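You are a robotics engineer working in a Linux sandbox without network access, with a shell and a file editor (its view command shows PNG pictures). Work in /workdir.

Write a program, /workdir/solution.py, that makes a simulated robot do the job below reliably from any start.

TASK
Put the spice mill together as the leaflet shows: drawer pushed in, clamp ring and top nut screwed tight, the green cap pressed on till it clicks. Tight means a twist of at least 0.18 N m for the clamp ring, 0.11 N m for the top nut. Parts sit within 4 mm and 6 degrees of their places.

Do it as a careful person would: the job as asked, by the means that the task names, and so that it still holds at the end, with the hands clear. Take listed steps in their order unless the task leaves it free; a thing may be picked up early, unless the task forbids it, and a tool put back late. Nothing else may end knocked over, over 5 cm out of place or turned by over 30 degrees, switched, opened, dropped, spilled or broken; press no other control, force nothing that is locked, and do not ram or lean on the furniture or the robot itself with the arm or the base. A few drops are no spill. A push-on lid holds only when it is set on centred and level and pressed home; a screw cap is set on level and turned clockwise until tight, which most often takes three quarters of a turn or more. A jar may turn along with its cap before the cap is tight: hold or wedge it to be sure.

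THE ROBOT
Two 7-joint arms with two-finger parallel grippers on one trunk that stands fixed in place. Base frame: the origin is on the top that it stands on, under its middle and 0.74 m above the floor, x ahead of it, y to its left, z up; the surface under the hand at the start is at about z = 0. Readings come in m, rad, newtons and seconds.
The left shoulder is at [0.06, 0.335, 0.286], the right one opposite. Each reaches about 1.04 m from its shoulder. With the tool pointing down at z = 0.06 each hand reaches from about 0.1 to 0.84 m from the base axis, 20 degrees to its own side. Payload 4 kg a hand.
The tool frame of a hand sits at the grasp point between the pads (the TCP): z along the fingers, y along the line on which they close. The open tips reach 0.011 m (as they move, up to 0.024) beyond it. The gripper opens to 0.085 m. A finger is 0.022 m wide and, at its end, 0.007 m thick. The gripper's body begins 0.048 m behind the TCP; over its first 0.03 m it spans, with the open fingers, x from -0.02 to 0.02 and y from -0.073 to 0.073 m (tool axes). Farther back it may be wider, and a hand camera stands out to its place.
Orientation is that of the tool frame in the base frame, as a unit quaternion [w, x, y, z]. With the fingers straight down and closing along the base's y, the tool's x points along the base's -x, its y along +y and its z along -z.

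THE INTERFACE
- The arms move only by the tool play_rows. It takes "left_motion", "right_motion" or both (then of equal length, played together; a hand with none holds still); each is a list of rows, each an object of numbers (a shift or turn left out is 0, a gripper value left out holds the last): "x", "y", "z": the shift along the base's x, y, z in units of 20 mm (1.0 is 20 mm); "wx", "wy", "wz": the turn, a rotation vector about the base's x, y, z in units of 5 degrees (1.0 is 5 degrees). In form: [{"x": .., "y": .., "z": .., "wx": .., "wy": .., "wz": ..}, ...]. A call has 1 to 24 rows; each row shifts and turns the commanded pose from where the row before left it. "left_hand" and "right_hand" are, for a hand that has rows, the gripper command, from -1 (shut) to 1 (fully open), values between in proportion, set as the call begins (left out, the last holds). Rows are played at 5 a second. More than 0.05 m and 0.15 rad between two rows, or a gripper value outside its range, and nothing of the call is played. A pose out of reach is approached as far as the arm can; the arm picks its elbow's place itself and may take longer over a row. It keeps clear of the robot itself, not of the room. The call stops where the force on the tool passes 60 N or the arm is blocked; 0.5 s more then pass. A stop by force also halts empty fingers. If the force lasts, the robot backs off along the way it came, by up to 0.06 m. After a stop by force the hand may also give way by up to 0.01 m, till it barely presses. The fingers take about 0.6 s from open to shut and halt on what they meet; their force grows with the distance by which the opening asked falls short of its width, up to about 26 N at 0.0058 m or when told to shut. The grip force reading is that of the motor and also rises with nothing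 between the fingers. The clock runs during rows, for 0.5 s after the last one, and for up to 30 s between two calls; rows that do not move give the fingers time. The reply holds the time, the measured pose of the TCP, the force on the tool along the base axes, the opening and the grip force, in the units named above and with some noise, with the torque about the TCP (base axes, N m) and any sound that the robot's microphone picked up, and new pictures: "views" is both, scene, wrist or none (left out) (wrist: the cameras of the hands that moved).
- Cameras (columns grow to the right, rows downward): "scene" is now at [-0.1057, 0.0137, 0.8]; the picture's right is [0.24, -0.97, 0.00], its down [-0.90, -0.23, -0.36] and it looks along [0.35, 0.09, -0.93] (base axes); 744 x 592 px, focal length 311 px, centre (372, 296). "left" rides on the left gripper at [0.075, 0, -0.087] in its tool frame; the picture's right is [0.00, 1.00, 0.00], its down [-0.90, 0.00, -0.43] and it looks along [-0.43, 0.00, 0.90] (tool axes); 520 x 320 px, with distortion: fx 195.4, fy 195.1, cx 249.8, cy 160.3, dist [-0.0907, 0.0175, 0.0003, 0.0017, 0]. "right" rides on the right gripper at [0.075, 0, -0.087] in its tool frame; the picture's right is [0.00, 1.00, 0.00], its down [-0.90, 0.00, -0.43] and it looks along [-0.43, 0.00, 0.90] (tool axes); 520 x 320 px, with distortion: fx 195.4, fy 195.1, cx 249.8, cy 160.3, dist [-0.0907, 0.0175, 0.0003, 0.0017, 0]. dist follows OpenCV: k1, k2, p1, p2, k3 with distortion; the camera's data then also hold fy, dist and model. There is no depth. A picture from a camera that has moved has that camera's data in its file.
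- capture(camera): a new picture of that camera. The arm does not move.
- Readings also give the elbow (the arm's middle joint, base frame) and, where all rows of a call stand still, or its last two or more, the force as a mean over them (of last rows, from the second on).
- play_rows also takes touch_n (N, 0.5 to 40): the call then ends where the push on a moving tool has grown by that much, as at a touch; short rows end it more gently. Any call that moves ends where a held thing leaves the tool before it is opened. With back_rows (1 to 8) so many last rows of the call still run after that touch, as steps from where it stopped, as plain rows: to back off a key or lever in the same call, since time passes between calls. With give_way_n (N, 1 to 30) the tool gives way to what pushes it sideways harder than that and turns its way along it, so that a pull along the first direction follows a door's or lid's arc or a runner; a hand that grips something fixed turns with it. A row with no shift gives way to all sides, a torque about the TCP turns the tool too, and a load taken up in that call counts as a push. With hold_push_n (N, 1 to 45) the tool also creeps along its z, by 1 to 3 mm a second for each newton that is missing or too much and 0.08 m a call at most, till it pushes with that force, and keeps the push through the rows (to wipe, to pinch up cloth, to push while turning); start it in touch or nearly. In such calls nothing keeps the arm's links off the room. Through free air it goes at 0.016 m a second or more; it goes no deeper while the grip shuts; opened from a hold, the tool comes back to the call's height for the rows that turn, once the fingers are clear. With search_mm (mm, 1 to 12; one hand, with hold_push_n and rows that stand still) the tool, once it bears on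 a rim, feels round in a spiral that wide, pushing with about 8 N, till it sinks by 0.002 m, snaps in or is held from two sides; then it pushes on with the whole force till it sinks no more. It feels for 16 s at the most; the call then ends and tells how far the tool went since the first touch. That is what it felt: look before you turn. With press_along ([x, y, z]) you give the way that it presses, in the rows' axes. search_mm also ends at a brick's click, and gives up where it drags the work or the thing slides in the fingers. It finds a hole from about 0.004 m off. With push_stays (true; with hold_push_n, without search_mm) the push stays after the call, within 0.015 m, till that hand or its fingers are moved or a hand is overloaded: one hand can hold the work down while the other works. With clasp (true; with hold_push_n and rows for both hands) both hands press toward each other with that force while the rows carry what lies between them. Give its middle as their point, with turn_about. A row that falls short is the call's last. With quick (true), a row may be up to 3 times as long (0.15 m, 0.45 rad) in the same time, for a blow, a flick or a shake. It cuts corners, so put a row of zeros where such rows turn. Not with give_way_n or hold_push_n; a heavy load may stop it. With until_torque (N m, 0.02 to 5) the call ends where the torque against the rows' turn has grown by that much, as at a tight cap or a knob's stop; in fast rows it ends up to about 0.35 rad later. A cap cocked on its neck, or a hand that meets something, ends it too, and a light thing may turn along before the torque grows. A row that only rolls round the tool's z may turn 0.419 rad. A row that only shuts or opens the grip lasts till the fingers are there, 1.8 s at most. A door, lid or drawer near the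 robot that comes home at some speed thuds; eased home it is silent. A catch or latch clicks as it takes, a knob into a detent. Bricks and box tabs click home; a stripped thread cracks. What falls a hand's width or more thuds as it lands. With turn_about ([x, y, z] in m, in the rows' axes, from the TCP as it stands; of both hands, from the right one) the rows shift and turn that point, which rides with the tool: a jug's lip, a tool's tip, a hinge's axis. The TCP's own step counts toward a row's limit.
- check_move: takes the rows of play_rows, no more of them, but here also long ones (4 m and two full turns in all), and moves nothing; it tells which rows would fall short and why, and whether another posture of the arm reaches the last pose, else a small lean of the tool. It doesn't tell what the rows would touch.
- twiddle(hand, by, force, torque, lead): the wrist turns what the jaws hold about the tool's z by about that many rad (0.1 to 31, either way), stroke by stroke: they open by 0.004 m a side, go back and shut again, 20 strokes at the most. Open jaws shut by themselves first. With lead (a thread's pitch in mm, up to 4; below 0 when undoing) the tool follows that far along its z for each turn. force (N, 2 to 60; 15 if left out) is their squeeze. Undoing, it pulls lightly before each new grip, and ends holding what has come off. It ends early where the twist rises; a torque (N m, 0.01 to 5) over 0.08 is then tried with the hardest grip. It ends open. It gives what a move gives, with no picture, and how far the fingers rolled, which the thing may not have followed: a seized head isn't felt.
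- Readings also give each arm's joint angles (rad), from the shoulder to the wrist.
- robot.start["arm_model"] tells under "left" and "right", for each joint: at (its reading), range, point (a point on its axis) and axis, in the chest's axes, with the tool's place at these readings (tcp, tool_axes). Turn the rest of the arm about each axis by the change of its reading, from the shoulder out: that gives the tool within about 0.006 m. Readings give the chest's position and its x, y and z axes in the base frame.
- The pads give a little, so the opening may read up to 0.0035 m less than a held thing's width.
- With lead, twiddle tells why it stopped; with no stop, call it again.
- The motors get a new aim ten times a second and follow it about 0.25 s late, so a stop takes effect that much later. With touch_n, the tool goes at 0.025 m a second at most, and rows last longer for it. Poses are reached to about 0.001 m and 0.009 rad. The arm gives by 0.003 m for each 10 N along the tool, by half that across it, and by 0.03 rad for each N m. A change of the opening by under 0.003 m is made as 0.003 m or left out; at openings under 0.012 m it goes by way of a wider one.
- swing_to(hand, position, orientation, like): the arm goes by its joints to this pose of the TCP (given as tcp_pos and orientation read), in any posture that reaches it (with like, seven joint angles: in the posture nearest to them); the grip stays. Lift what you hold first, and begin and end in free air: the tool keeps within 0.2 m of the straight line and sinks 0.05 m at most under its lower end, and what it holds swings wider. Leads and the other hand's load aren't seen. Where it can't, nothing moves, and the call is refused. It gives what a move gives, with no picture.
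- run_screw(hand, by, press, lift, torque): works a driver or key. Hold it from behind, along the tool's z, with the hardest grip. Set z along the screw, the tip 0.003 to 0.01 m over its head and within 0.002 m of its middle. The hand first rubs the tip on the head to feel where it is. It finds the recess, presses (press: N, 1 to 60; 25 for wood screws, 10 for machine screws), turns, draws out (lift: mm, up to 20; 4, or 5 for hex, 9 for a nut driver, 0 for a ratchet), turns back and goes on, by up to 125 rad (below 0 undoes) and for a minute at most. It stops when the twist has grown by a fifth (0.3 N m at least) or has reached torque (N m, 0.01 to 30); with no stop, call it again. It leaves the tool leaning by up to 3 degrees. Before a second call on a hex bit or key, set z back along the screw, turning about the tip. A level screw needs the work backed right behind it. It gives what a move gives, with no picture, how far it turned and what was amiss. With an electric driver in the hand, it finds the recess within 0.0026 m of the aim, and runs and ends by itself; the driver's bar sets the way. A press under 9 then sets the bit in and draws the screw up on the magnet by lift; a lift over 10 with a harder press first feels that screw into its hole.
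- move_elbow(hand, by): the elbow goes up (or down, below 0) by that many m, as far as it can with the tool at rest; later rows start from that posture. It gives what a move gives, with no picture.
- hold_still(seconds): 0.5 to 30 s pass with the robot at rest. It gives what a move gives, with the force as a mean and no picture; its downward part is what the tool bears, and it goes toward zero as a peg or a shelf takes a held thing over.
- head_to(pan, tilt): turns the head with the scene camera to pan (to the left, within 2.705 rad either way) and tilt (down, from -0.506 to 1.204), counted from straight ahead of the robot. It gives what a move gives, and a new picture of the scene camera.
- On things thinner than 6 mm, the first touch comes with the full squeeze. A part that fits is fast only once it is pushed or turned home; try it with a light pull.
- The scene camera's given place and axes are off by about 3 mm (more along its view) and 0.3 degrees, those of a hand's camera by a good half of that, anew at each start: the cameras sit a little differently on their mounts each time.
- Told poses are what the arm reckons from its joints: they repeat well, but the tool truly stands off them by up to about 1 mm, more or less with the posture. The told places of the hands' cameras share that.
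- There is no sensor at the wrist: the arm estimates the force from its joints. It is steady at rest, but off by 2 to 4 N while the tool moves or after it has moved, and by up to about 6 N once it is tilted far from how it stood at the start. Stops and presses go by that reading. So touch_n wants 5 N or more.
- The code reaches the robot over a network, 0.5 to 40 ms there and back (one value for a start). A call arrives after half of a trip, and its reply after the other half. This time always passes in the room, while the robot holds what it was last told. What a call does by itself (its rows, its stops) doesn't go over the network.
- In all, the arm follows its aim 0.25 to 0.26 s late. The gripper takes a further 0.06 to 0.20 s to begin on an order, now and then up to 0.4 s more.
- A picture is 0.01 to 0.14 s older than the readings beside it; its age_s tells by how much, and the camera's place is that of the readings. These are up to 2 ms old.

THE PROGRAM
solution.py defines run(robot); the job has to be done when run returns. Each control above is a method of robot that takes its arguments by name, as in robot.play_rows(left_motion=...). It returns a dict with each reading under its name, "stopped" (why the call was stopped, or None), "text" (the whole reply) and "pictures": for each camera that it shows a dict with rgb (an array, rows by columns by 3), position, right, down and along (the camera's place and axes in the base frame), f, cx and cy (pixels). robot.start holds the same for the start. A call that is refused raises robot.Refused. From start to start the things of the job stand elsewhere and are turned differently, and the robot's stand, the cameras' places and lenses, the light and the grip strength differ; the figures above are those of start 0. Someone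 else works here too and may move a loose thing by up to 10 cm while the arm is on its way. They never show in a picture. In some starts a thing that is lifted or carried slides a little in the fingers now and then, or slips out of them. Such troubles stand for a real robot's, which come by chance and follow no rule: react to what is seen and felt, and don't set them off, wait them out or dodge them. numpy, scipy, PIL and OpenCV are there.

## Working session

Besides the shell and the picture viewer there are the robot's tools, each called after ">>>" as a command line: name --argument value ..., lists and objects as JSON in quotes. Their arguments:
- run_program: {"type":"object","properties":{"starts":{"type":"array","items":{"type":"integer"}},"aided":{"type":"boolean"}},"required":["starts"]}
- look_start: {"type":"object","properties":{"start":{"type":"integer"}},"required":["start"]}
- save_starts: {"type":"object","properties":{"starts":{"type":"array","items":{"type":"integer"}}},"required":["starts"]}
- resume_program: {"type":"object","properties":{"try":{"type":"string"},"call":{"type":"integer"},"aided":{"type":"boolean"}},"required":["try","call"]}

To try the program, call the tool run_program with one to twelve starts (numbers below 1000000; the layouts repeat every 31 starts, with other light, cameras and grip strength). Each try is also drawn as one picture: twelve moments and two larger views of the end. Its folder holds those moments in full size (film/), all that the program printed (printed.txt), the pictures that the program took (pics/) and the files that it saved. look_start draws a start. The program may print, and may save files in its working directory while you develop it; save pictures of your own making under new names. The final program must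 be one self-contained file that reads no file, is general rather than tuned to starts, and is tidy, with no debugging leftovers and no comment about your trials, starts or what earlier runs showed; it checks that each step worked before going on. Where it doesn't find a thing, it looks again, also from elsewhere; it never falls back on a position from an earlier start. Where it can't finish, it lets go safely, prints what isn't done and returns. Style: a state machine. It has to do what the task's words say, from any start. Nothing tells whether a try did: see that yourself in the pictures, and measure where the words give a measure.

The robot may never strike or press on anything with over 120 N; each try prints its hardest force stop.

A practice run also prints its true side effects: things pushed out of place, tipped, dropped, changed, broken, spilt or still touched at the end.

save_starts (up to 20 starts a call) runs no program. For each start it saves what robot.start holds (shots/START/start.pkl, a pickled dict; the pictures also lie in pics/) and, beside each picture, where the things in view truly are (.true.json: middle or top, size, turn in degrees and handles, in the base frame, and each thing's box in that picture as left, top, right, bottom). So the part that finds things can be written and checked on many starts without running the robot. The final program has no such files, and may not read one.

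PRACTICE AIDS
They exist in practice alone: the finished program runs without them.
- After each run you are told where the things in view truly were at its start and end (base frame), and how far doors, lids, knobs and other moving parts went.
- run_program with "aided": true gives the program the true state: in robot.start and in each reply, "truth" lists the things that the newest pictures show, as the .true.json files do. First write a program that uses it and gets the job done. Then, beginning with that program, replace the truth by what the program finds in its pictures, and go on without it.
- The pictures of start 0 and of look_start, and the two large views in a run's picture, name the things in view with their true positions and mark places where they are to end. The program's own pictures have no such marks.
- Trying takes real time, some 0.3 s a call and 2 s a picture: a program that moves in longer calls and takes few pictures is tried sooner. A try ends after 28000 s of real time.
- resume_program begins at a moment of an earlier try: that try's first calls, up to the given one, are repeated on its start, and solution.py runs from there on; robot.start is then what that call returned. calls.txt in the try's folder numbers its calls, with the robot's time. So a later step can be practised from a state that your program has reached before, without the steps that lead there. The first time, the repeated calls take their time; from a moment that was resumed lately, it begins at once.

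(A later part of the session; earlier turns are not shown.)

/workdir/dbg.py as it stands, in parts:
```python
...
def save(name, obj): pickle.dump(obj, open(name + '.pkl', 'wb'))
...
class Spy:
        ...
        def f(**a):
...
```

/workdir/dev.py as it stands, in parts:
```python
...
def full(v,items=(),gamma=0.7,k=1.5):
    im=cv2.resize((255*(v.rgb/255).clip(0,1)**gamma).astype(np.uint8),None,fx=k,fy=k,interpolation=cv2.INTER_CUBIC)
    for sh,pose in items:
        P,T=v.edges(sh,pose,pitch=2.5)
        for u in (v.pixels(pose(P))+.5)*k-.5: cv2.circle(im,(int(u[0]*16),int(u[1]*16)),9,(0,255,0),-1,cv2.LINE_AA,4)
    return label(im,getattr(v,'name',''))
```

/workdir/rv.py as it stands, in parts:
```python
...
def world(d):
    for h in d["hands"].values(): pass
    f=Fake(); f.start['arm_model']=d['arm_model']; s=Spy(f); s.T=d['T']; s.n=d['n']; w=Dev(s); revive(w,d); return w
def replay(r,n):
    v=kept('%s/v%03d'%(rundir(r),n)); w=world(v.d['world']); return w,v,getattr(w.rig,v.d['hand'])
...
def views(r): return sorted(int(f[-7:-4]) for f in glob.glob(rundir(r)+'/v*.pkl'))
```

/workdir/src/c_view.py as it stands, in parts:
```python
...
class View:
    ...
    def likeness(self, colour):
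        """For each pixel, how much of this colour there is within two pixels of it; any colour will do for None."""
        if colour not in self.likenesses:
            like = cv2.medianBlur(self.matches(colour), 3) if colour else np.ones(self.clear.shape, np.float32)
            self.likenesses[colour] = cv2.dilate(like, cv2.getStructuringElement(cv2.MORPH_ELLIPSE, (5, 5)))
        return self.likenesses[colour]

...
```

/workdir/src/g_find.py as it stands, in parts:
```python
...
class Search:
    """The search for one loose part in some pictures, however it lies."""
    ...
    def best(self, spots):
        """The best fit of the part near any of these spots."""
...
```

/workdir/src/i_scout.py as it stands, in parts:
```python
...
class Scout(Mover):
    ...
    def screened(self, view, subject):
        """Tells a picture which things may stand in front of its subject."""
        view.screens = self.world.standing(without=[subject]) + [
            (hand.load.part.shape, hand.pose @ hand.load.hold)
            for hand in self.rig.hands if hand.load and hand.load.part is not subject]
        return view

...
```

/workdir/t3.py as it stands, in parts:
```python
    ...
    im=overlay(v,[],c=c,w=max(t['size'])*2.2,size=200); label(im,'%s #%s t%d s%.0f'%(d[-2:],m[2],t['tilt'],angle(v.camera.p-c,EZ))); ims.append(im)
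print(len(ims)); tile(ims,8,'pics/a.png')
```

```bash
cd /workdir; grep -v "mill True\|seated lid True" runs/037_start17/log.txt | cut -c1-210; cat src/g_find.py
```

```text
STATE SURVEY call 0 t 0.0 real 0
     box at [351 109  53] tilt 0
     drawer at [316 454  32] tilt 0
     burr ring at [270 340  23] tilt 0
     clamp ring at [200  83  20] tilt 0
     spindle at [389 271  77] tilt 0
     hopper at [ 452 -103   35] tilt 0
     lid at [ 375 -269   24] tilt 0
     thrust washer at [432 258  16] tilt 0
     crank at [ 242 -292   35] tilt 0
     lock collar at [362 331  16] tilt 0
     top nut at [ 170 -138    9] tilt 0
     knob at [ 154 -190   13] tilt 0
     cap at [ 299 -226   19] tilt 0
STATE BOX call 25 t 45.1 real 116
  #29 t82 inspect box at [352 107  53] tilt 0 q 0.36(t0,b-62,L110) 0.23(t0,b-7,L70)
  #31 t91 front at [352 107  53] tilt 0
  #37 t109 close_on box left pitch 0 open 59 now 44.6 True
  #42 t116 set_down box [350.  60.  53.] tilt 0
  #49 t129 calib left [ 1.1 -0.1 -1.8] at [349  59  53] tilt 0
  #59 t155 calib right [-4.1 -0.2  3.5] at [349  59  53] tilt 0
STATE DRAWER call 59 t 155.2 real 287
  #66 t171 inspect drawer at [315 454  32] tilt 0 q 0.31(t0,b33,L47) 0.30(t0,b12,L509)
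  #70 t184 close_on drawer left pitch 0 open 20 now 6.8 True
  #71 t184 hold drawer True seen [0.3] change [0.2 0.  0. ] [ 0.1  0.  -0. ] ['0.59/316'] at [315 454  32] tilt 0
  #74 t191 slide drawer kept [0.  0.1 0.4] [ 0.3 -0.2  0.1] ['0.67/326'] at [254 -33 112] tilt 0
  #76 t193 slide drawer kept [0.1 0.  0.2] [-0.1 -0.4  0. ] ['0.68/313'] at [254 -33  45] tilt 0
STATE PUSH_DRAWER call 81 t 201.0 real 387
  #84 t207 seated drawer True ['0.59/267'] at [312  25  42] tilt 0
  #94 t228 seated drawer True ['0.59/140'] at [335  46  42] tilt 0
STATE BURR_RING call 94 t 228.1 real 438
  #98 t234 inspect burr ring at [269 340  23] tilt 0 q 0.31(t0,b-80,L74) 0.30(t0,b-60,L152)
  #103 t254 close_on burr ring left pitch -15 open 50 now 36.0 True
  #108 t262 set_down burr ring [281. 240.  23.] tilt 0
  #113 t272 inspect burr ring at [282 240  23] tilt 0 q 0.34(t0,b-125,L87) 0.30(t0,b-155,L147)
  #120 t292 close_on burr ring right pitch 0 open 50 now 49.7 False
  #128 t310 inspect burr ring at [263 163  23] tilt 0 q 0.05(t90,b14,L0) 0.51(t0,b-82,L104)
  #133 t327 close_on burr ring right pitch 0 open 50 now 36.0 True
  #134 t328 hold burr ring True seen [-0.5] change [-0.3  0.1 -0. ] [-0. -0. -0.] ['0.59/196'] at [263 163  23] tilt 0
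  #137 t332 slide burr ring kept [ 0.   0.1 -0.3] [-0. -0.  0.] ['0.64/194'] at [331  30 135] tilt 0
  #140 t337 feel_in True [ 0.1 -0.   0.2] F [ 0.  -0.6  0.3]
  #145 t341 seated burr ring True ['0.69/112'] at [349  60  89] tilt 0
STATE CLAMP_RING call 145 t 341.9 real 666
  #149 t353 inspect clamp ring at [202  81  21] tilt 5 q 0.29(t0,b166,L64) 0.42(t5,b169,L150)
  #152 t375 close_on clamp ring right pitch 0 open 68 now 54.0 True
  #157 t383 set_down clamp ring [ 279. -120.   20.] tilt 0
  #160 t387 inspect clamp ring at [ 277 -120   20] tilt 0 q 0.49(t0,b94,L90)
  #163 t395 close_on clamp ring right pitch 0 open 68 now 53.6 True
  #164 t396 hold clamp ring True seen [0.] change [0.  0.2 0. ] [ 0.  0. -0.] ['0.55/275'] at [ 277 -120   20] tilt 0
  #167 t399 slide clamp ring kept [-0.   0.1  0.3] [-0.  0. -0.] ['0.51/275'] at [330  29 139] tilt 0
  #170 t404 feel_in True [-0.3  0.  -0. ] F [-0.6 -0.1 -0.1]
STATE TIGHTEN_CLAMP_RING call 170 t 404.8 real 791
  #173 t413 brace left [-44.9  86.2  67.9] [-0.5 -0.5 -0.7] F [ 0.8  3.4 -2.3]
  #174 said: fingers rolled: 9.006 | strokes: 4
  #176 said: fingers rolled: 9.006 | strokes: 4
  #178 said: fingers rolled: 0.733 | strokes: 2 | stopped: the twist at the wrist rose to the torque asked for
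  #180 said: fingers rolled: 0.0 | strokes: 2 | stopped: the twist at the wrist rose to the torque asked for
  #189 t535 seated clamp ring True ['0.56/146'] at [349  59  96] tilt 0
STATE SPINDLE call 189 t 535.3 real 1162
  #195 t553 inspect spindle at [389 271  78] tilt 0 q 0.27(t0,b-105,L42) 0.29(t0,b67,L85)
  #198 t564 close_on spindle left pitch 0 open 25 now 10.8 True
  #199 t565 hold spindle True seen [-0.9] change [-0.2  0.1 -0. ] [ 0. -0. -0.] ['0.39/171'] at [389 271  78] tilt 0
  #202 t569 slide spindle kept [-0.  -0.1 -0.3] [0. 0. 0.] ['0.61/175'] at [323  83 198] tilt 0
  #206 t578 feel_in True [-0.6  0.2  0. ] F [-2.8  2.1  0.4]
  #211 t583 seated spindle True ['0.55/138'] at [348  57 131] tilt 0
STATE HOPPER call 211 t 583.4 real 1242
  #215 t589 inspect hopper at [ 450 -108   35] tilt 0 q 0.36(t0,b41,L183) 0.43(t0,b38,L496)
  #218 t596 close_on hopper left pitch 0 open 17 now 4.0 True
  #219 t597 hold hopper True seen [0.9] change [0.4 0.2 0. ] [ 0.3 -0.   0. ] ['0.51/359'] at [ 451 -108   35] tilt 0
  #222 t603 slide hopper change [-0.   0.8  1.8] [-0.9 -0.3 -0. ] ['0.75/362'] at [324  82 254] tilt 1
  #228 t622 feel_in True [-0.  -0.1 -1.6] F [-1.3  0.5 -1.6]
  #233 t627 seated hopper True ['0.56/364'] at [349  57 121] tilt 0
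STATE LID call 233 t 627.8 real 1334
  #237 t633 inspect lid at [ 374 -275   24] tilt 0 q 0.28(t0,b-146,L109) 0.34(t0,b-122,L248)
  #243 t650 close_on lid right pitch 0 open 42 now 27.7 True
  #244 t651 hold lid True seen [0.4] change [0.3 0.2 0. ] [-0.  0. -0.] ['0.62/220'] at [ 374 -274   24] tilt 0
  #247 t655 slide lid kept [0.  0.1 0.4] [0. 0. 0.] ['0.74/222'] at [331  28 241] tilt 0
  #253 t670 peck True at 4.5 x 2 [-1.2 -0.4]
  #254 t672 feel_in True [-1.1 -0.5 -0.2] F [0.9 0.4 1.4]
STATE THRUST_WASHER call 259 t 677.0 real 1428
  #261 t680 inspect thrust washer at [432 258  16] tilt 0 q 


# ----------------------------------------------------------------------------
# Finding things in pictures
# ----------------------------------------------------------------------------

LEAFLET_LEAN = 28.7
FAINT, CLEAR, PLAIN = 0.14, 0.23, 0.4
PART_SEEN, MILL_SEEN = 0.3, 0.42
SURE = 30
SMALL = 0.035


def find_board(view):
    poses = [Pose([0.33, 0, 0], about(EZ, yaw)) for yaw in np.arange(-6, 6.1, 1.0)]
    return find_shape(BOARD, view, poses, grid(5, 120, 300, 0), freedom((10, 10, 0.1), (0.01, 0.01, 1)))


def find_leaflet(view, board):
    pose = board @ Pose([BOARD.high[0], 0, 0], about(EY, LEAFLET_LEAN))
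    return find_shape(LEAFLET, view, [pose], grid(4, 40, 320, 0), freedom((10, 10, 3), (0.3, 2, 2)))


def board_white(views, board):
    """The board's colour as one camera shows it."""
    spots = board(grid(10, 120, 400, 0) + BOARD_TOP * EZ)
    samples = np.vstack([view.lookup(view.rgb, uv)[view.shows(uv)] for view in views for uv in [view.pixels(spots)]])
    return np.median(samples[samples.min(1) >= np.median(samples.min(1))], axis=0)


def floor_cells(centre, reach, step):
    xs, ys = (np.arange(-r, r, step) for r in reach)
    return np.stack(np.meshgrid(xs, ys, 0.0, indexing='ij'), -1)[:, :, 0] + level(centre)


def find_clutter(world, views):
    """Large things beside the board that do not look like the table, as one low shape."""
    step = 6
    cells = floor_cells(world.board.p, (0.2, 0.72), step * MM)
    beside = world.inside_board(cells) < -0.004
    odd, seen = np.zeros((2, *beside.shape))
    others = world.silhouettes()
    for view in views:
        uv = view.pixels(cells + 0.01 * EZ)
        shown = view.masked(others).shows(uv) & beside & (unit(view.camera.p - cells)[..., 2] > 0.55)
        tone = np.log(view.lookup(view.rgb, uv) + 8)
        chroma = tone[..., :2] - tone[..., 1:]
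        odd += shown & (np.linalg.norm(chroma - np.median(chroma[shown], axis=0), axis=2) > 0.12)
        seen += shown
    solid = ndimage.binary_fill_holes(ndimage.binary_closing(odd > 0.6 * seen, iterations=1))
    solid = ndimage.binary_opening(solid, ndimage.iterate_structure(ndimage.generate_binary_structure(2, 1), 4))
    blocks = []
    for row, line in zip(cells[::2] / MM, solid[::2]):
        for run, in ndimage.find_objects(ndimage.label(line)[0]):
            blocks.append(Block(row[0, 0] + [-step, step], row[[run.start, run.stop - 1], 1] + [-step, step], (0, 30)))
    return Shape(*blocks) if blocks else None


class Search:
    """The search for one loose part in some pictures, however it lies."""

    CELL = 3 * MM

    def __init__(self, world, part, views):
        self.world, self.part = world, part
        others = world.silhouettes(without=part)
        self.views = [view.masked(others) for view in views]
        self.shape, self.colour = part.shape, part.colour
        if part is world.in_holder:
            self.shape, self.colour = SPINDLE_IN_HOLDER, None
        self.fits = []
        self.size = self.shape.high - self.shape.low
        self.foot = np.ptp(self.shape.points[self.shape.points[:, 2] < 12 * MM * (not part.round) + MM], axis=0).max()
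        rim = world.board(BOARD.creases(MM)[0])
        heaps = [block.corners for block in world.clutter.solids] if world.clutter else []
        self.telling = {view: view.likeness(self.colour) * (view.clear & ~view.covered(heaps))
                        * (1 - view.nearness(view.pixels(rim))) for view in self.views}

    def likely_spots(self, centre, reach, count):
        """Places near the centre where edges of the part's colour run all ways, the likeliest first."""
        cells = floor_cells(centre, reach, self.CELL)
        slender = self.shape is SPINDLE_IN_HOLDER
        heights = np.array([0.15, 0.7, 0.95]) * self.size[2] if slender else [0.6 * self.size[2]]
        spread = (0.15 if slender else 0.3) * max(self.size[:2]) / self.CELL
        merit = 1.0
        for height in heights:
            total, weight = 0.0, 0.3
            for view in self.views:
                edges = view.directions * self.telling[view][..., None]
                edges = np.dstack([edges, np.linalg.norm(edges, axis=2)]).astype(np.float32)
                uv = view.pixels(cells + (BOARD_TOP / 2 + height) * EZ)
                seen = view.shows(uv) * np.clip((unit(view.camera.p - cells)[..., 2] - 0.45) / 0.3, 0, 1)
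                edges = cv2.GaussianBlur(view.sample(cv2.GaussianBlur(edges, (0, 0), 1), uv), (0, 0), spread)
                total = total + seen * (edges[..., 2] - (0 if slender else 0.8) * np.linalg.norm(edges[..., :2], axis=2))
                weight = weight + seen
            merit = merit * cv2.GaussianBlur(total / weight, (0, 0), 1) ** (1 / len(heights))
        peaks = (merit == ndimage.maximum_filter(merit, int(3 * spread) | 1)) & (merit > 0.2 * merit.max())
        return cells[peaks][np.argsort(-merit[peaks])[:count]]

    def resting(self, R, spot, ground):
        return Pose(level(spot - R @ self.shape.middle) + EZ * (ground - (self.shape.points @ R[2]).min()), R)

    def grounds(self, spot):
        """The heights of what the part may stand on at a spot."""
        return {self.world.ground(spot, side * (4 * MM + self.foot / 4)).item() for side in (-1, 1)}

    def rests(self, spot, tumbled):
        """Poses in which the part may lie with its middle over a spot: flat, on the board's edge, or tumbled."""
        world, part = self.world, self.part
        period = 90 if part is world.box else 360
        count = round(period / min(20.0, np.degrees(7 * MM / self.shape.radius)))
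        turns = [about(EZ, period * k / count) for k in range(count)]
        grounds = self.grounds(spot)
        if tumbled:
            return [self.resting(R @ about(EX, tilt), spot, ground) for tilt in part.tumbles for ground in grounds
                    for R in (turns[:1] if part.round and tilt == 180 else turns)]
        upright = turns[:1] if part.round else turns
        poses = [self.resting(R, spot, ground) for R in upright for ground in grounds]
        if -self.shape.radius < world.inside_board(spot) < self.shape.radius / 2:
            steepest = min(40.0, np.degrees(2 * BOARD_TOP / self.foot))
            poses += [self.resting(about(np.cross(EZ, world.outward(spot)), share * steepest) @ R, spot, 0.0)
                      for R in upright for share in ((0.5, 0.75, 1) if part.round else (0.6,))]
        return poses

    def settle(self, guess, views, reaches=(3, 2, 1.2, 0.8)):
        """Fits the part from a guess; one that is all but flat on the ground is fitted as flat."""
        least = min(12.0, np.degrees(0.4 * BOARD_TOP / self.foot))
        pose = guess
        if self.shape is SPINDLE_IN_HOLDER:
            least = 2.0
            pose = fit_shape(self.shape, guess, views, freedom((5, 5, 0.3), (5, 5, 0.1)), (6, 4, 3, 2, 1.2, 0.8)).pose
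        elif abs(wrap(guess.tilt, 180)) > least:
            by_edge = abs(self.world.inside_board(guess(self.shape.middle))) < self.shape.radius
            prior = freedom(3, 8) if by_edge else freedom((3, 3, 1), (2, 2, 12))
            pose = fit_shape(self.shape, guess, views, prior, reaches).pose
        if abs(wrap(pose.tilt, 180)) > least:
            return pose
        R = swung(pose.z, EZ * np.sign(pose.z[2])) @ pose.R
        middle = pose(self.shape.middle)
        flat = self.resting(R, middle, self.world.ground(middle, 0.15 * self.foot).item())
        prior = freedom((4, 4, 0.3), (0.05, 0.05, 0.1 if self.part.round else 4))
        return fit_shape(self.shape, flat, views, prior, reaches).pose

    def plausibility(self, pose):
        """Parts mostly stand flat or lean from the board to the table; they neither hover nor sink in."""
        points = pose(self.shape.points)
        sunk = np.minimum(BOARD_TOP - points[:, 2], self.world.inside_board(points)).max()
        astray = max(0.0, sunk - 2 * MM, self.world.headroom(self.shape, pose) - 2 * MM)
        propped = 1 < pose.tilt < 45 and points[:, 2].min() > 4 * MM and self.shape is not SPINDLE_IN_HOLDER
        return (1 if pose.tilt < 1 else 0.6 if propped else 0.95) / (1 + (astray / (4 * MM)) ** 2)

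    def wrong_way_up(self, pose, view):
        """For a part with one open end: how far the end in sight belies it, as the hole looks dark from a slant."""
        facing = unit(view.camera.p - pose(self.shape.middle)) @ pose.z
        if self.shape not in (NUT, CAP) or not 0.35 < abs(facing) < 0.985:
            return 0.0
        end, face = (self.size[2] * EZ, 0.58) if facing > 0 else (0 * EZ, 0.76)
        middle, rim = (np.log(view.sample(view.rgb, view.pixels(pose(
            [[end + share * self.size[0] / 2 * heading(a) for a in range(0, 360, 30)]])))[0].mean(1) + 8)
            for share in (0.15, face))
        return abs(np.clip((np.median(rim) - np.quantile(middle, 0.25) - 0.1) / 0.25, 0, 1) - (facing < 0))

    def sight(self, view, pose):
        """The share of the part that is in a picture and not behind anything."""
        points = pose(self.shape.points[::3])
        return view.shows(view.pixels(points)).mean()

    def quality(self, pose, views):
        """How well a pose fits: the part's edges have to be in the pictures, and the pictures' edges on the part."""
        shown, wanted, explained, present = 0.0, 1e-9, 0.0, 1e-9
        for view in views:
            points, tangents = view.edges(self.shape, pose, 1.2)
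            if len(points) < 8:
                continue
            uv, normals = view.normals(pose(points), tangents @ pose.R.T)
            body = np.zeros(view.clear.shape, np.uint8)
            cv2.fillConvexPoly(body, cv2.convexHull(np.round(uv).astype(np.int32)), 1)
            weight = 1 - 0.6 * view.lookup(cv2.erode(body, np.ones((3, 3), np.uint8)), uv)
            agreement = view.agreement(uv, normals) * view.lookup(view.likeness(self.colour), uv)
            shown += weight @ agreement
            wanted += weight.sum() + 8
            region = cv2.dilate(body, np.ones((9, 9), np.uint8)) > 0
            strength = (view.directions[region] ** 2).sum(1) * self.telling[view][region]
            explained += strength @ view.nearness(uv)[region]
            present += strength.sum()
        whole = max(self.sight(view, pose) for view in views)
        return max(shown, 0) / wanted * explained / present * min(1, whole + 0.1) ** 1.5 * self.plausibility(pose)

    def fit_near(self, spot, tumbled, again=2):
        """The best fit of the part near a spot."""
        shape = self.shape
        upright = self.resting(np.eye(3), spot, BOARD_TOP / 2)
        sight = [self.sight(view, upright) ** 3 / length(view.camera.p - spot) ** 2 for view in self.views]
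        views = [self.views[k] for k in np.argsort(sight)[::-1][:3] if sight[k] >= 0.3 * max(sight)]
        poses = self.rests(spot, tumbled)
        broad = (2 * shape.radius if tumbled else length(self.size[:2])) / MM
        reach = max(4 + broad / 4, 0.4 * broad - 8)
        shifts = grid(np.clip(broad / 30, 1.5, 3.5), reach, reach, 0)
        scores = np.array([sweep(shape, views[:2], pose, shifts, self.colour) for pose in poses])
        fits = [self.settle(poses[k].shifted(shifts[np.argmax(scores[k])]), views) for k in np.argsort(-scores.max(1))[:6]]
        fits = [Fit(pose, self.quality(pose, views)) for pose in fits]
        self.fits += fits
        best = ranked(fits)[0]
        middle = level(best.pose(shape.middle))
        if again and length(middle - spot) > 0.12 * broad * MM:
            return ranked([best, self.fit_near(middle, tumbled, again - 1)])[0]
        return best

    def best(self, spots):
        """The best fit of the part near any of these spots."""
        best = Fit(None)
        small = self.shape.radius < SMALL
        for tumbled in (False, True)[:1 + (bool(self.part.tumbles) and self.shape is self.part.shape)]:
            for spot in spots:
                if small or best.support < (FAINT if tumbled else CLEAR):
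                    best = ranked([best, self.fit_near(level(spot), tumbled)])[0]
        return best

    def exact(self, pose, reach=1):
        """The pose within this reach (mm) whose edges are seen most exactly; each picture may be off by a little."""
        shifts, slack = grid(0.5, reach, reach, 0), -2 * (grid(0.5, 1.5, 1.5, 0) ** 2).sum(1).reshape(7, 7) / MM ** 2
        maps = [view.exactness(self.shape, pose, shifts).reshape(4 * reach + 1, -1) for view in self.views]
        total = sum(ndimage.grey_dilation(values, structure=slack) for values in maps)
        pose = pose.shifted(shifts[np.argmax(total)])
        doubt = sum(1 - self.plausibility(pose) + self.wrong_way_up(pose, view) for view in self.views)
        return Fit(pose, total.max() - SURE * doubt)

    def stances(self, spot):
        """Of all the ways in which a round part can stand, lie or lean over a spot, the best few that are unlike."""
        world, holder = self.world, self.shape is SPINDLE_IN_HOLDER
        rests = (0, 2.5, 5) if holder else (0, *self.part.tumbles)
        by_edge = abs(world.inside_board(spot)) < self.shape.radius and not holder
        grounds = self.grounds(spot)
        poses = [self.resting(about(EZ, yaw) @ about(EX, tilt), spot, ground)
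                 for tilt in (range(0, max(rests) + 1, 15) if by_edge else rests)
                 for yaw in range(0, 360, 15 if tilt % 180 else 360) for ground in (grounds if tilt in rests else [0.0])]
        found = []
        for fit in ranked(self.exact(pose, 8 if holder else 4) for pose in poses):
            if len(found) < 5 and not any(self.part.alike(fit.pose, other) for other in found):
                found.append(fit.pose)
        return found

    def closely(self, spot):
        """The part near a spot in close pictures, in the pose that is seen most exactly, and that pose's lead."""
        best = self.best([spot])
        poses = [fit.pose for fit in self.fits if fit.support >= best.support / 2]
        rough = [fit.pose for fit in ranked(self.exact(pose, 8) for pose in poses)[:3]]
        if self.shape.radius < SMALL or self.shape is SPINDLE_IN_HOLDER:
            rough += self.stances(best.pose(self.shape.middle))
        poses += [self.settle(pose, self.views, (1.2, 1, 0.8)) for pose in rough]
        fits = ranked(Fit(pose, self.exact(pose).support) for pose in poses)
        pose, exactness = fits[0].pose, fits[0].support
        lead = exactness - max([fit.support for fit in fits if not self.part.alike(fit.pose, pose)], default=0)
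        return Fit(pose, max(best.support, self.quality(pose, self.views), CLEAR * (exactness > SURE / 2))), lead

    def anywhere(self, centre, reach):
        return self.best(self.likely_spots(centre, reach, 6))


def plate_signs(view, pose):
    """For each quarter turn of a box so posed, how clearly the brass plate of its front shows; None if out of sight."""
    tone = np.log(view.rgb + 8)
    signs = []
    for quarter in range(4):
        side = pose @ Pose(R=about(EZ, 90 * quarter))
        strips = [side(grid(1, 6, 0, 2) * [2, 1, 1] + np.array([x, -60, 59]) * MM) for x in (0, -38, 38)]
        if unit(view.camera.p - strips[0][0]) @ -side.R[:, 1] < 0.35 or not all(
                (view.shows(view.pixels(strip)) & view.unscreened(strip)).mean() > 0.8 for strip in strips):
            signs.append(None)
            continue
        brass = [np.median(view.lookup(tone, view.pixels(strip)) @ [-1, 2, -1]) for strip in strips]
        signs.append(brass[0] - max(brass[1:]))
    return signs
```

View /workdir/runs/037_start16/film.png

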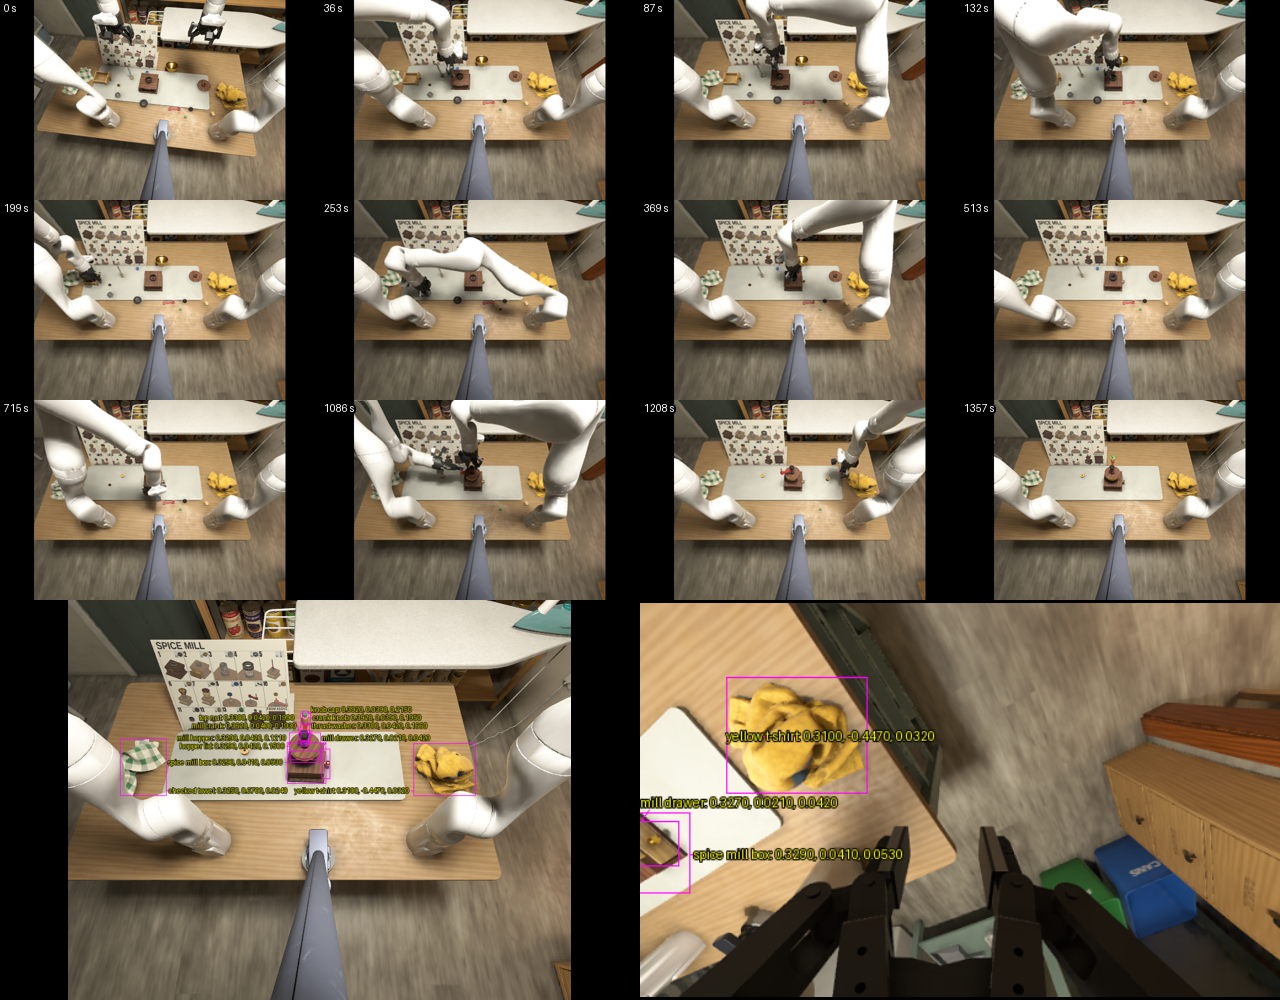

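```bash
cd /workdir; cat rv.py; ls runs/037_start17/v26* runs/037_start17/pics | tail -8; tail -5 runs/037_start17/joints.txt; cat src/c_view.py
```

```text
"""offline replay of a kept view: w,v,hand = replay(run, n)"""
import glob,pickle,json,sys,time,os
from PIL import Image
_d=open('/workdir/dbg.py').read().replace("open('log.txt', 'a')","open('/dev/stdout', 'a')")
exec(compile(''.join(open(f).read() for f in sorted(glob.glob('/workdir/src/[a-y]_*.py')))+_d,'all.py','exec'))
from vis0 import tile,load
_s=open('/workdir/dev.py').read(); exec(_s[_s.index('def overlay'):])
class Fake:
    Refused=KeyError
    def __init__(s): s.start=load('/workdir/shots/0/start.pkl')
def rundir(r): return glob.glob('/workdir/runs/%s*'%r)[0]
def world(d):
    for h in d["hands"].values(): pass
    f=Fake(); f.start['arm_model']=d['arm_model']; s=Spy(f); s.T=d['T']; s.n=d['n']; w=Dev(s); revive(w,d); return w
def replay(r,n):
    v=kept('%s/v%03d'%(rundir(r),n)); w=world(v.d['world']); return w,v,getattr(w.rig,v.d['hand'])
def marked(r,n): return world(load(glob.glob('%s/mark_%03d_*'%(rundir(r),n))[0]))
def views(r): return sorted(int(f[-7:-4]) for f in glob.glob(rundir(r)+'/v*.pkl'))
285_right.json
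285_right.png
288_right.json
288_right.png
300_right.json
300_right.png
302_right.json
302_right.png
257 675.4 1425 play r 2 [329.8  28.1 254.4] [48 22 -6 89  2 69  6] [-0.3  1.7 -0.3] 0.0418 
258 676.3 1426 swin r 0 [330.   28.5 254.2] [51 22 -3 89  1 69  7] [-0.4  1.1  0.7] 0.0418 
259 677.0 1428 play r 1 [330.   28.5 254.3] [51 22 -3 89  1 69  7] [-0.3  1.1  0.7] 0.0418 
260 679.6 1432 play r 8 [387.9 186.9 104. ] [57 51 -1 64  1 65  0] [-0.1 -0.3  0. ] 0.0418 
261 680.4 1434 play r 1 [388.  186.9 104.3] [57 51 -1 64  1 65  0] [-0.1 -0.4  0.1] 0.0418 


# ----------------------------------------------------------------------------
# Pictures and fitting shapes to them
# ----------------------------------------------------------------------------

INDEPENDENT_EDGES = 60
GAMMA = 2.2


def edge_directions(rgb):
    """A picture's gradients as doubled angles, with a length of nearly 1 on a clear edge."""
    gx, gy = (cv2.Sobel(rgb, cv2.CV_32F, *d, scale=1 / 8) for d in ((1, 0), (0, 1)))
    xx, yy, xy = (gx * gx).sum(2), (gy * gy).sum(2), (gx * gy).sum(2)
    return np.dstack([xx - yy, 2 * xy]) / (xx + yy + (0.05 * (rgb.mean(2) + 25)) ** 2)[..., None]


class View:
    """A picture with its camera's pose, and the things known to be in its way."""

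    def __init__(self, picture, camera=None):
        self.light = cv2.GaussianBlur(np.asarray(picture['rgb'], np.float32) ** GAMMA, (0, 0), 0.6)
        self.rgb = self.light ** (1 / GAMMA)
        self.size = np.array(self.rgb.shape[1::-1])
        self.camera = camera or told_camera(picture)
        self.focal = np.array([picture['f'], picture.get('fy', picture['f'])])
        self.centre = np.array([picture['cx'], picture['cy']])
        self.dist = np.asarray(picture.get('dist', np.zeros(5)), float)
        self.clear = np.ones(self.rgb.shape[:2], bool)
        self.screens = []
        self.tool = None
        self.white = None
        self.likenesses = {}
        self.directions = edge_directions(self.rgb)

    def pixels(self, points):
        local = (np.asarray(points) - self.camera.p) @ self.camera.R
        depth = np.maximum(local[..., 2], 1e-4)
        x, y = np.clip(local[..., 0] / depth, -3, 3), np.clip(local[..., 1] / depth, -3, 3)
        k1, k2, p1, p2, k3 = self.dist
        r2 = x * x + y * y
        scale = 1 + r2 * (k1 + r2 * (k2 + r2 * k3))
        bent = np.stack([x * scale + 2 * p1 * x * y + p2 * (r2 + 2 * x * x),
                         y * scale + p1 * (r2 + 2 * y * y) + 2 * p2 * x * y], -1)
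        return bent * self.focal + self.centre

    def covered(self, bodies):
        """The pixels that these convex bodies, each given by its corners, cover."""
        covered = np.zeros(self.clear.shape, np.uint8)
        for corners in bodies:
            ahead = corners[(corners - self.camera.p) @ self.camera.z > 0.01]
            if len(ahead) > 2:
                cv2.fillConvexPoly(covered, cv2.convexHull(np.round(self.pixels(ahead)).astype(np.int32)), 1)
        return cv2.dilate(covered, np.ones((3, 3), np.uint8)) > 0

    def masked(self, bodies):
        """This picture without what the bodies cover."""
        view = copy.copy(self)
        view.clear, view.screens = self.clear & ~self.covered(bodies), []
        return view

    def shows(self, uv, border=2):
        inside = ((uv >= border) & (uv <= self.size - 1 - border)).all(-1)
        return inside & self.lookup(self.clear, uv)

    def lookup(self, image, uv):
        cell = np.clip(uv + 0.5, 0, self.size - 1).astype(int)
        return image[cell[..., 1], cell[..., 0]]

    @staticmethod
    def sample(image, uv):
        uv = np.asarray(uv, np.float32)
        return cv2.remap(image, uv[..., 0], uv[..., 1], cv2.INTER_LINEAR, borderMode=cv2.BORDER_REPLICATE)

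    def metres_per_pixel(self, point):
        return float(np.linalg.norm(point - self.camera.p) / self.focal[0])

    def unscreened(self, points):
        free = np.ones(len(points), bool)
        for shape, pose in self.screens:
            back = pose.inv
            free &= ~shape.hides(back(points), back(self.camera.p))
        return free

    def edges(self, shape, pose, pitch=2.5):
        """The shape's edges that this picture should show, about `pitch` pixels apart."""
        middle = pose(shape.middle)
        spacing = max(pitch * self.metres_per_pixel(middle), shape.radius / 30)
        points, tangents = shape.edges(pose.inv(self.camera.p), spacing)
        placed = pose(points)
        keep = self.shows(self.pixels(placed)) & self.unscreened(placed)
        return points[keep], tangents[keep]

    def normals(self, points, tangents):
        uv = self.pixels(points)
        run = unit(self.pixels(points + 0.1 * MM * tangents) - uv)
        return uv, np.column_stack([-run[:, 1], run[:, 0]])

    def nearest_edges(self, uv, normals, reach):
        """For each pixel, how far along its normal the likeliest edge lies, and how clear it is."""
        offsets = np.arange(-np.ceil(2 * reach) - 1.5, np.ceil(2 * reach) + 1.6, 0.5)
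        line = uv[:, None] + offsets[:, None] * normals[:, None]
        side = np.column_stack([normals[:, 1], -normals[:, 0]])[:, None]
        light = sum(self.sample(self.light, line + k * side) for k in (-1, 0, 1)) / 3
        tone = light ** (1 / GAMMA)
        slope = np.linalg.norm(light[:, 2:] - light[:, :-2], axis=2)
        contrast = np.linalg.norm(tone[:, 2:] - tone[:, :-2], axis=2) / (tone[:, 1:-1].mean(2) + 40)
        before, here, after = slope[:, :-2], slope[:, 1:-1], slope[:, 2:]
        clarity = contrast[:, 1:-1] ** 2 / (contrast[:, 1:-1] ** 2 + 0.06 ** 2)
        clarity *= (here >= before) & (here > after)
        places = offsets[2:-2] + 0.25 * (after - before) / np.maximum(2 * here - before - after, 1e-6)
        best = np.argmax(clarity * np.exp(-0.5 * (offsets[2:-2] / reach) ** 2), axis=1)
        rows = np.arange(len(uv))
        return np.where(clarity[rows, best] > 0, places[rows, best], 0), clarity[rows, best]

    def agreement(self, uv, normals):
        """How well the picture's gradients line up with these normals, from -1 to 1."""
        found = self.lookup(self.directions, uv)
        nx, ny = normals[..., 0], normals[..., 1]
        return found[..., 0] * (nx * nx - ny * ny) + found[..., 1] * 2 * nx * ny

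    def ridges(self):
        """For each pixel, exactly where the edge next to it runs."""
        slope = np.log(1 + sum(cv2.Sobel(self.light, cv2.CV_32F, *d) ** 2 for d in ((1, 0), (0, 1))).sum(2))
        half = np.arctan2(self.directions[..., 1], self.directions[..., 0]) / 2
        here, across = np.dstack(np.meshgrid(*map(np.arange, self.size))), np.dstack([np.cos(half), np.sin(half)])
        ahead, behind = self.sample(slope, here + across), self.sample(slope, here - across)
        return here + across * np.clip((ahead - behind) / np.maximum(4 * slope - 2 * (ahead + behind), 1e-3), -3, 3)[..., None]

    def exactness(self, shape, pose, shifts):
        """For each shift of a shape, how much of its edges is seen to a fraction of a pixel, less what is missing."""
        points, tangents = self.edges(shape, pose, 1.3)
        if len(points) < 8:
            return np.zeros(len(shifts))
        uv, normals = self.normals(pose(points), tangents @ pose.R.T)
        offsets = uv - uv[:, None]
        across = np.einsum('ijk,ik->ij', offsets, normals)
        outline = np.minimum(across.max(1), -across.min(1)) < 0.6
        middle = pose(shape.middle)
        uv = uv + (self.pixels(middle + shifts) - self.pixels(middle))[:, None]
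        gap = ((self.lookup(self.ridges, uv) - uv) * normals).sum(2)
        seen = np.maximum(self.agreement(uv, normals), 0) ** 1.5 * np.exp(-0.5 * (gap / 0.55) ** 2)
        return (seen - np.where(outline, 0.4, 0.12)) @ (2 / np.exp(-0.8 * (offsets ** 2).sum(2)).sum(1))

    def matches(self, colour):
        """For each pixel, how like this colour it is, from 0 to 1."""
        tone = np.log((self.rgb + 8) / (self.white + 8))
        chroma, wanted = tone[..., :2] - tone[..., 1:], np.array([colour.red, colour.yellow])
        strength = np.clip(chroma @ wanted / (wanted @ wanted), 0.6, 1.5)
        leeway = 0.04 + 0.12 * length(wanted) + 0.05 * np.clip(-tone[..., 1], 0, 1.5)
        like = np.exp(-0.5 * (np.linalg.norm(chroma - strength[..., None] * wanted, axis=2) / leeway) ** 2)
        return (like * np.clip(-tone[..., 1] / colour.dark, 0, 1) ** 2 if colour.dark else like).astype(np.float32)

    def likeness(self, colour):
        """For each pixel, how much of this colour there is within two pixels of it; any colour will do for None."""
        if colour not in self.likenesses:
            like = cv2.medianBlur(self.matches(colour), 3) if colour else np.ones(self.clear.shape, np.float32)
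            self.likenesses[colour] = cv2.dilate(like, cv2.getStructuringElement(cv2.MORPH_ELLIPSE, (5, 5)))
        return self.likenesses[colour]

    def nearness(self, uv):
        """For each pixel, how near it is to one of these, from 0 to 1."""
        blank = np.ones(self.clear.shape, np.uint8)
        blank[tuple(np.round(uv[self.shows(uv)]).astype(int).T[::-1])] = 0
        return np.exp(-0.5 * (np.minimum(cv2.distanceTransform(blank, cv2.DIST_L2, 3), 9) / 1.8) ** 2)


def told_camera(picture):
    axes = np.column_stack([picture['right'], picture['down'], picture['along']])
    return Pose(picture['position'], Rotation.from_matrix(axes).as_matrix())


def freedom(shift, degrees, axes=None):
    """How far a fit may stray: mm along and degrees about each of these axes."""
    axes = np.eye(3) if axes is None else axes
    spread = np.concatenate([np.broadcast_to(shift, 3) * MM, np.radians(np.broadcast_to(degrees, 3))])
    return np.kron(np.eye(2), axes.T) / spread[:, None]


@dataclass
class Fit:
    pose: Pose
    support: float = 0.0
    samples: int = 0


def ranked(fits):
    return sorted(fits, key=lambda fit: -fit.support)


def fit_shape(shape, guess, views, prior, reaches=(3, 2, 1.2, 0.8), carriers=None, colour=None):
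    """Pulls a shape's edges onto those of its colour in the views, held back by the prior.

    With carriers, the pose is counted from each view's own carrier (the hand that holds the thing).
    """
    pose, support, count = guess, 0.0, 0
    carriers = carriers or [Pose()] * len(views)
    for stage, reach in enumerate(reaches):
        if stage % 2 == 0:
            edges = [view.edges(shape, carrier @ pose) for view, carrier in zip(views, carriers)]
        middle = pose(shape.middle)
        rows, gaps, weights, shares = [], [], [], []
        for view, carrier, (points, tangents) in zip(views, carriers, edges):
            if len(points) < 4:
                continue
            placed = carrier(pose(points))
            uv, normals = view.normals(placed, tangents @ (carrier.R @ pose.R).T)
            gap, clarity = view.nearest_edges(uv, normals, reach)
            pull = np.column_stack([((view.pixels(placed + 0.1 * MM * axis) - uv) * normals).sum(1)
                                    for axis in carrier.R.T]) / (0.1 * MM)
            rows.append(np.hstack([pull, np.cross(pose(points) - middle, pull)]))
            gaps.append(gap)
            weights.append(clarity * view.lookup(view.likeness(colour), uv))
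            shares.append(np.full(len(gap), min(1, INDEPENDENT_EDGES / len(gap))))
        if not rows:
            return Fit(guess)
        rows, gaps, weights = np.vstack(rows), np.concatenate(gaps), np.concatenate(weights)
        strayed = np.concatenate([middle - guess(shape.middle), turn_between(guess.R, pose.R)])
        step = np.zeros(6)
        for _ in range(4):
            trust = np.concatenate(shares) * weights / (1 + ((gaps - rows @ step) / (0.6 * reach)) ** 2) ** 2
            step = np.linalg.solve(rows.T @ (rows * trust[:, None]) + prior.T @ prior,
                                   rows.T @ (trust * gaps) - prior.T @ prior @ strayed)
        pose = pose.turned(turn(step[3:]), middle).shifted(step[:3])
        support, count = float(np.mean(weights * np.exp(-0.5 * ((gaps - rows @ step) / 0.7) ** 2))), len(gaps)
    return Fit(pose, support, count)


def grid(step, *reaches):
    """Shifts (m) on a grid of this step that reaches so many mm either way along each axis."""
    return np.array(list(itertools.product(*(np.arange(-(r // step), r // step + 0.5) * step for r in reaches)))) * MM


def sweep(shape, views, pose, shifts, colour=None):
    """How well the pictures' edges agree with a shape's at each of these shifts from a pose."""
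    middle = pose(shape.middle)
    total, count = 0.0, 1e-9
    for view in views:
        spacing = max(3 * view.metres_per_pixel(middle), shape.radius / 12)
        points, tangents = shape.edges(pose.inv(view.camera.p), spacing)
        placed = pose(points)
        normals = view.normals(placed, tangents @ pose.R.T)[1]
        uv = view.pixels(placed + shifts[:, None])
        seen = view.shows(uv) & view.unscreened(placed)
        weight = seen * view.lookup(view.likeness(colour), uv)
        total = total + (view.agreement(uv, normals) * weight).sum(1)
        count = count + 0.7 * seen.sum(1) + 0.4 * len(points)
    return total / count


def find_shape(shape, view, poses, shifts, prior, carrier=Pose(), colour=None, margin=0.0):
    """Sweeps a shape over all these poses and shifts, and gives the best fit from the likeliest of them.

    A fit that is shifted far has to beat one that is not by the margin.
    """
    def doubt(shift):
        return margin * np.minimum(1, np.linalg.norm(shift, axis=-1) / (4 * MM)) ** 2

    scores = np.array([sweep(shape, [view], carrier @ pose, shifts @ carrier.R.T, colour) for pose in poses])
    scores -= doubt(shifts)
    fits = []
    while len(fits) < 4 and np.isfinite(scores.max()):
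        i, j = np.unravel_index(np.argmax(scores), scores.shape)
        fit = fit_shape(shape, poses[i].shifted(shifts[j]), [view], prior, (2, 1.5, 1.2, 0.8), [carrier], colour)
        fits.append((doubt(fit.pose.p - poses[i].p) - fit.support * fit.samples / (fit.samples + 15), fit))
        scores[max(0, i - 1):i + 2, np.linalg.norm(shifts - shifts[j], axis=1) < 2.5 * MM] = -np.inf
    return min(fits, key=by_cost)[1]
```

```bash
cd /workdir; ls runs/037_start17/v*.pkl | tail -3; ls runs/037_start17/ runs/037_start17/pics | head -80 | tr '\n' ' '; sed -n '/def overlay/,$p' dev.py | head -50
```

```text
runs/037_start17/v247.pkl
runs/037_start17/v259.pkl
runs/037_start17/v261.pkl
runs/037_start17/: calls.txt film film.png joints.txt log.txt mark_000_SURVEY.pkl mark_025_BOX.pkl mark_059_DRAWER.pkl mark_081_PUSH_DRAWER.pkl mark_094_BURR_RING.pkl mark_145_CLAMP_RING.pkl mark_170_TIGHTEN_CLAMP_RING.pkl mark_189_SPINDLE.pkl mark_211_HOPPER.pkl mark_233_LID.pkl mark_259_THRUST_WASHER.pkl pics printed.txt solution.py v006.pkl v008.pkl v010.pkl v012.pkl v014.pkl v017.pkl v019.pkl v021.pkl v023.pkl v025.pkl v027.pkl v029.pkl v031.pkl v044.pkl v046.pkl v049.pkl v054.pkl v056.pkl v059.pkl v064.pkl v066.pkl v071.pkl v074.pkl v076.pkl v079.pkl v084.pkl v094.pkl v096.pkl v098.pkl v111.pkl v113.pkl v122.pkl v126.pkl v128.pkl v134.pkl v137.pkl v145.pkl v147.pkl v149.pkl v160.pkl v164.pkl v167.pkl v189.pkl v191.pkl v195.pkl v199.pkl v202.pkl v211.pkl v213.pkl v215.pkl v219.pkl v222.pkl v233.pkl v235.pkl v237.pkl v244.pkl v247.pkl v259.pkl v261.pkl  def overlay(view,items,c=None,w=None,size=400,gamma=0.7,col=(0,255,0)):
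    c=items[0][1](items[0][0].middle) if c is None else c; w=w or items[0][0].radius*2.3
    uv=view.pixels(c); half=w/view.metres_per_pixel(c)/2/max(0.5,unit(c-view.camera.p)@view.camera.z); k=size/2/half
    M=np.array([[k,0,size/2-k*uv[0]],[0,k,size/2-k*uv[1]]])
    im=cv2.warpAffine(view.rgb,M,(size,size),flags=cv2.INTER_CUBIC); im=np.clip(im,0,255); im=(255*(im/max(60,np.percentile(im,99.5))).clip(0,1)**gamma).astype(np.uint8).copy()
    for sh,pose in items:
        P,T=view.edges(sh,pose,pitch=2)
        for u in view.pixels(pose(P))*k+M[:,2]: cv2.circle(im,(int(u[0]*16),int(u[1]*16)),12,col,-1,cv2.LINE_AA,4)
    return im
def label(im,t): cv2.putText(im,str(t),(3,14),0,0.45,(0,0,0),3); cv2.putText(im,str(t),(3,14),0,0.45,(255,255,0),1); return im
def up(t): return None if t is None else Pose(*t)
def kept(f):
    d=load(f if f.endswith('.pkl') else f+'.pkl'); v=View.__new__(View)
    v.rgb=d['rgb'].astype(np.float32)/(64 if 'world' in d else 1); v.directions=edge_directions(v.rgb); v.light=v.rgb**GAMMA; v.size=np.array(v.rgb.shape[1::-1]); v.camera=up(d['camera']); v.tool=up(d['tool']); v.focal=d['focal']; v.centre=d['centre']; v.dist=d['dist']
    v.clear=np.unpackbits(d['clear'])[:v.size.prod()].reshape(v.rgb.shape[:2]).astype(bool); v.screens=[]; v.likenesses={}; v.white=d['world']['hands'][d['hand']][2] if 'world' in d else np.full(3,200.); v.d=d; v.name=f.split('/')[-1].replace('.pkl','')
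    return v
PARTS={p.name:p for p in mill_parts()}
def full(v,items=(),gamma=0.7,k=1.5):
    im=cv2.resize((255*(v.rgb/255).clip(0,1)**gamma).astype(np.uint8),None,fx=k,fy=k,interpolation=cv2.INTER_CUBIC)
    for sh,pose in items:
        P,T=v.edges(sh,pose,pitch=2.5)
        for u in (v.pixels(pose(P))+.5)*k-.5: cv2.circle(im,(int(u[0]*16),int(u[1]*16)),9,(0,255,0),-1,cv2.LINE_AA,4)
    return label(im,getattr(v,'name',''))
```

```bash
cd /workdir; cat > t.py <<'E'
from rv import *
w,v,h=replay('037_start17',261)
p=w.world.parts['thrust washer']
print(p.colour, v.white, h.name, w.rig.left.white, w.rig.right.white)
im=full(v,[(p.shape,p.pose)],k=2)
v=w.screened(v,p)
S=Search(w.world,p,[v])
m=cv2.resize((np.dstack([S.views[0].clear*1.0,v.likeness(p.colour),v.likeness(p.colour)])*255).astype(np.uint8),None,fx=2,fy=2)
Image.fromarray(np.vstack([im,m])).save('pics/a.png')
print(S.best([p.middle]), [(round(f.support,2)) for f in S.fits])
E
python3 t.py
```

```text
Colour(red=-0.3, yellow=-0.44, dark=0.0) [233.4 230.  221.3] right [222.7 223.7 216.6] [233.4 230.  221.3]
Fit(pose=None, support=0.0, samples=0) [np.float64(0.0), np.float64(0.0), np.float64(0.0), np.float64(0.0), np.float64(0.0), np.float64(0.0), np.float64(0.0), np.float64(0.0), np.float64(0.0), np.float64(0.0), np.float64(0.0), np.float64(0.0), np.float64(0.0), np.float64(0.0), np.float64(0.0), np.float64(0.0), np.float64(0.0), np.float64(0.0), np.float64(0.0), np.float64(0.0), np.float64(0.0)]
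```

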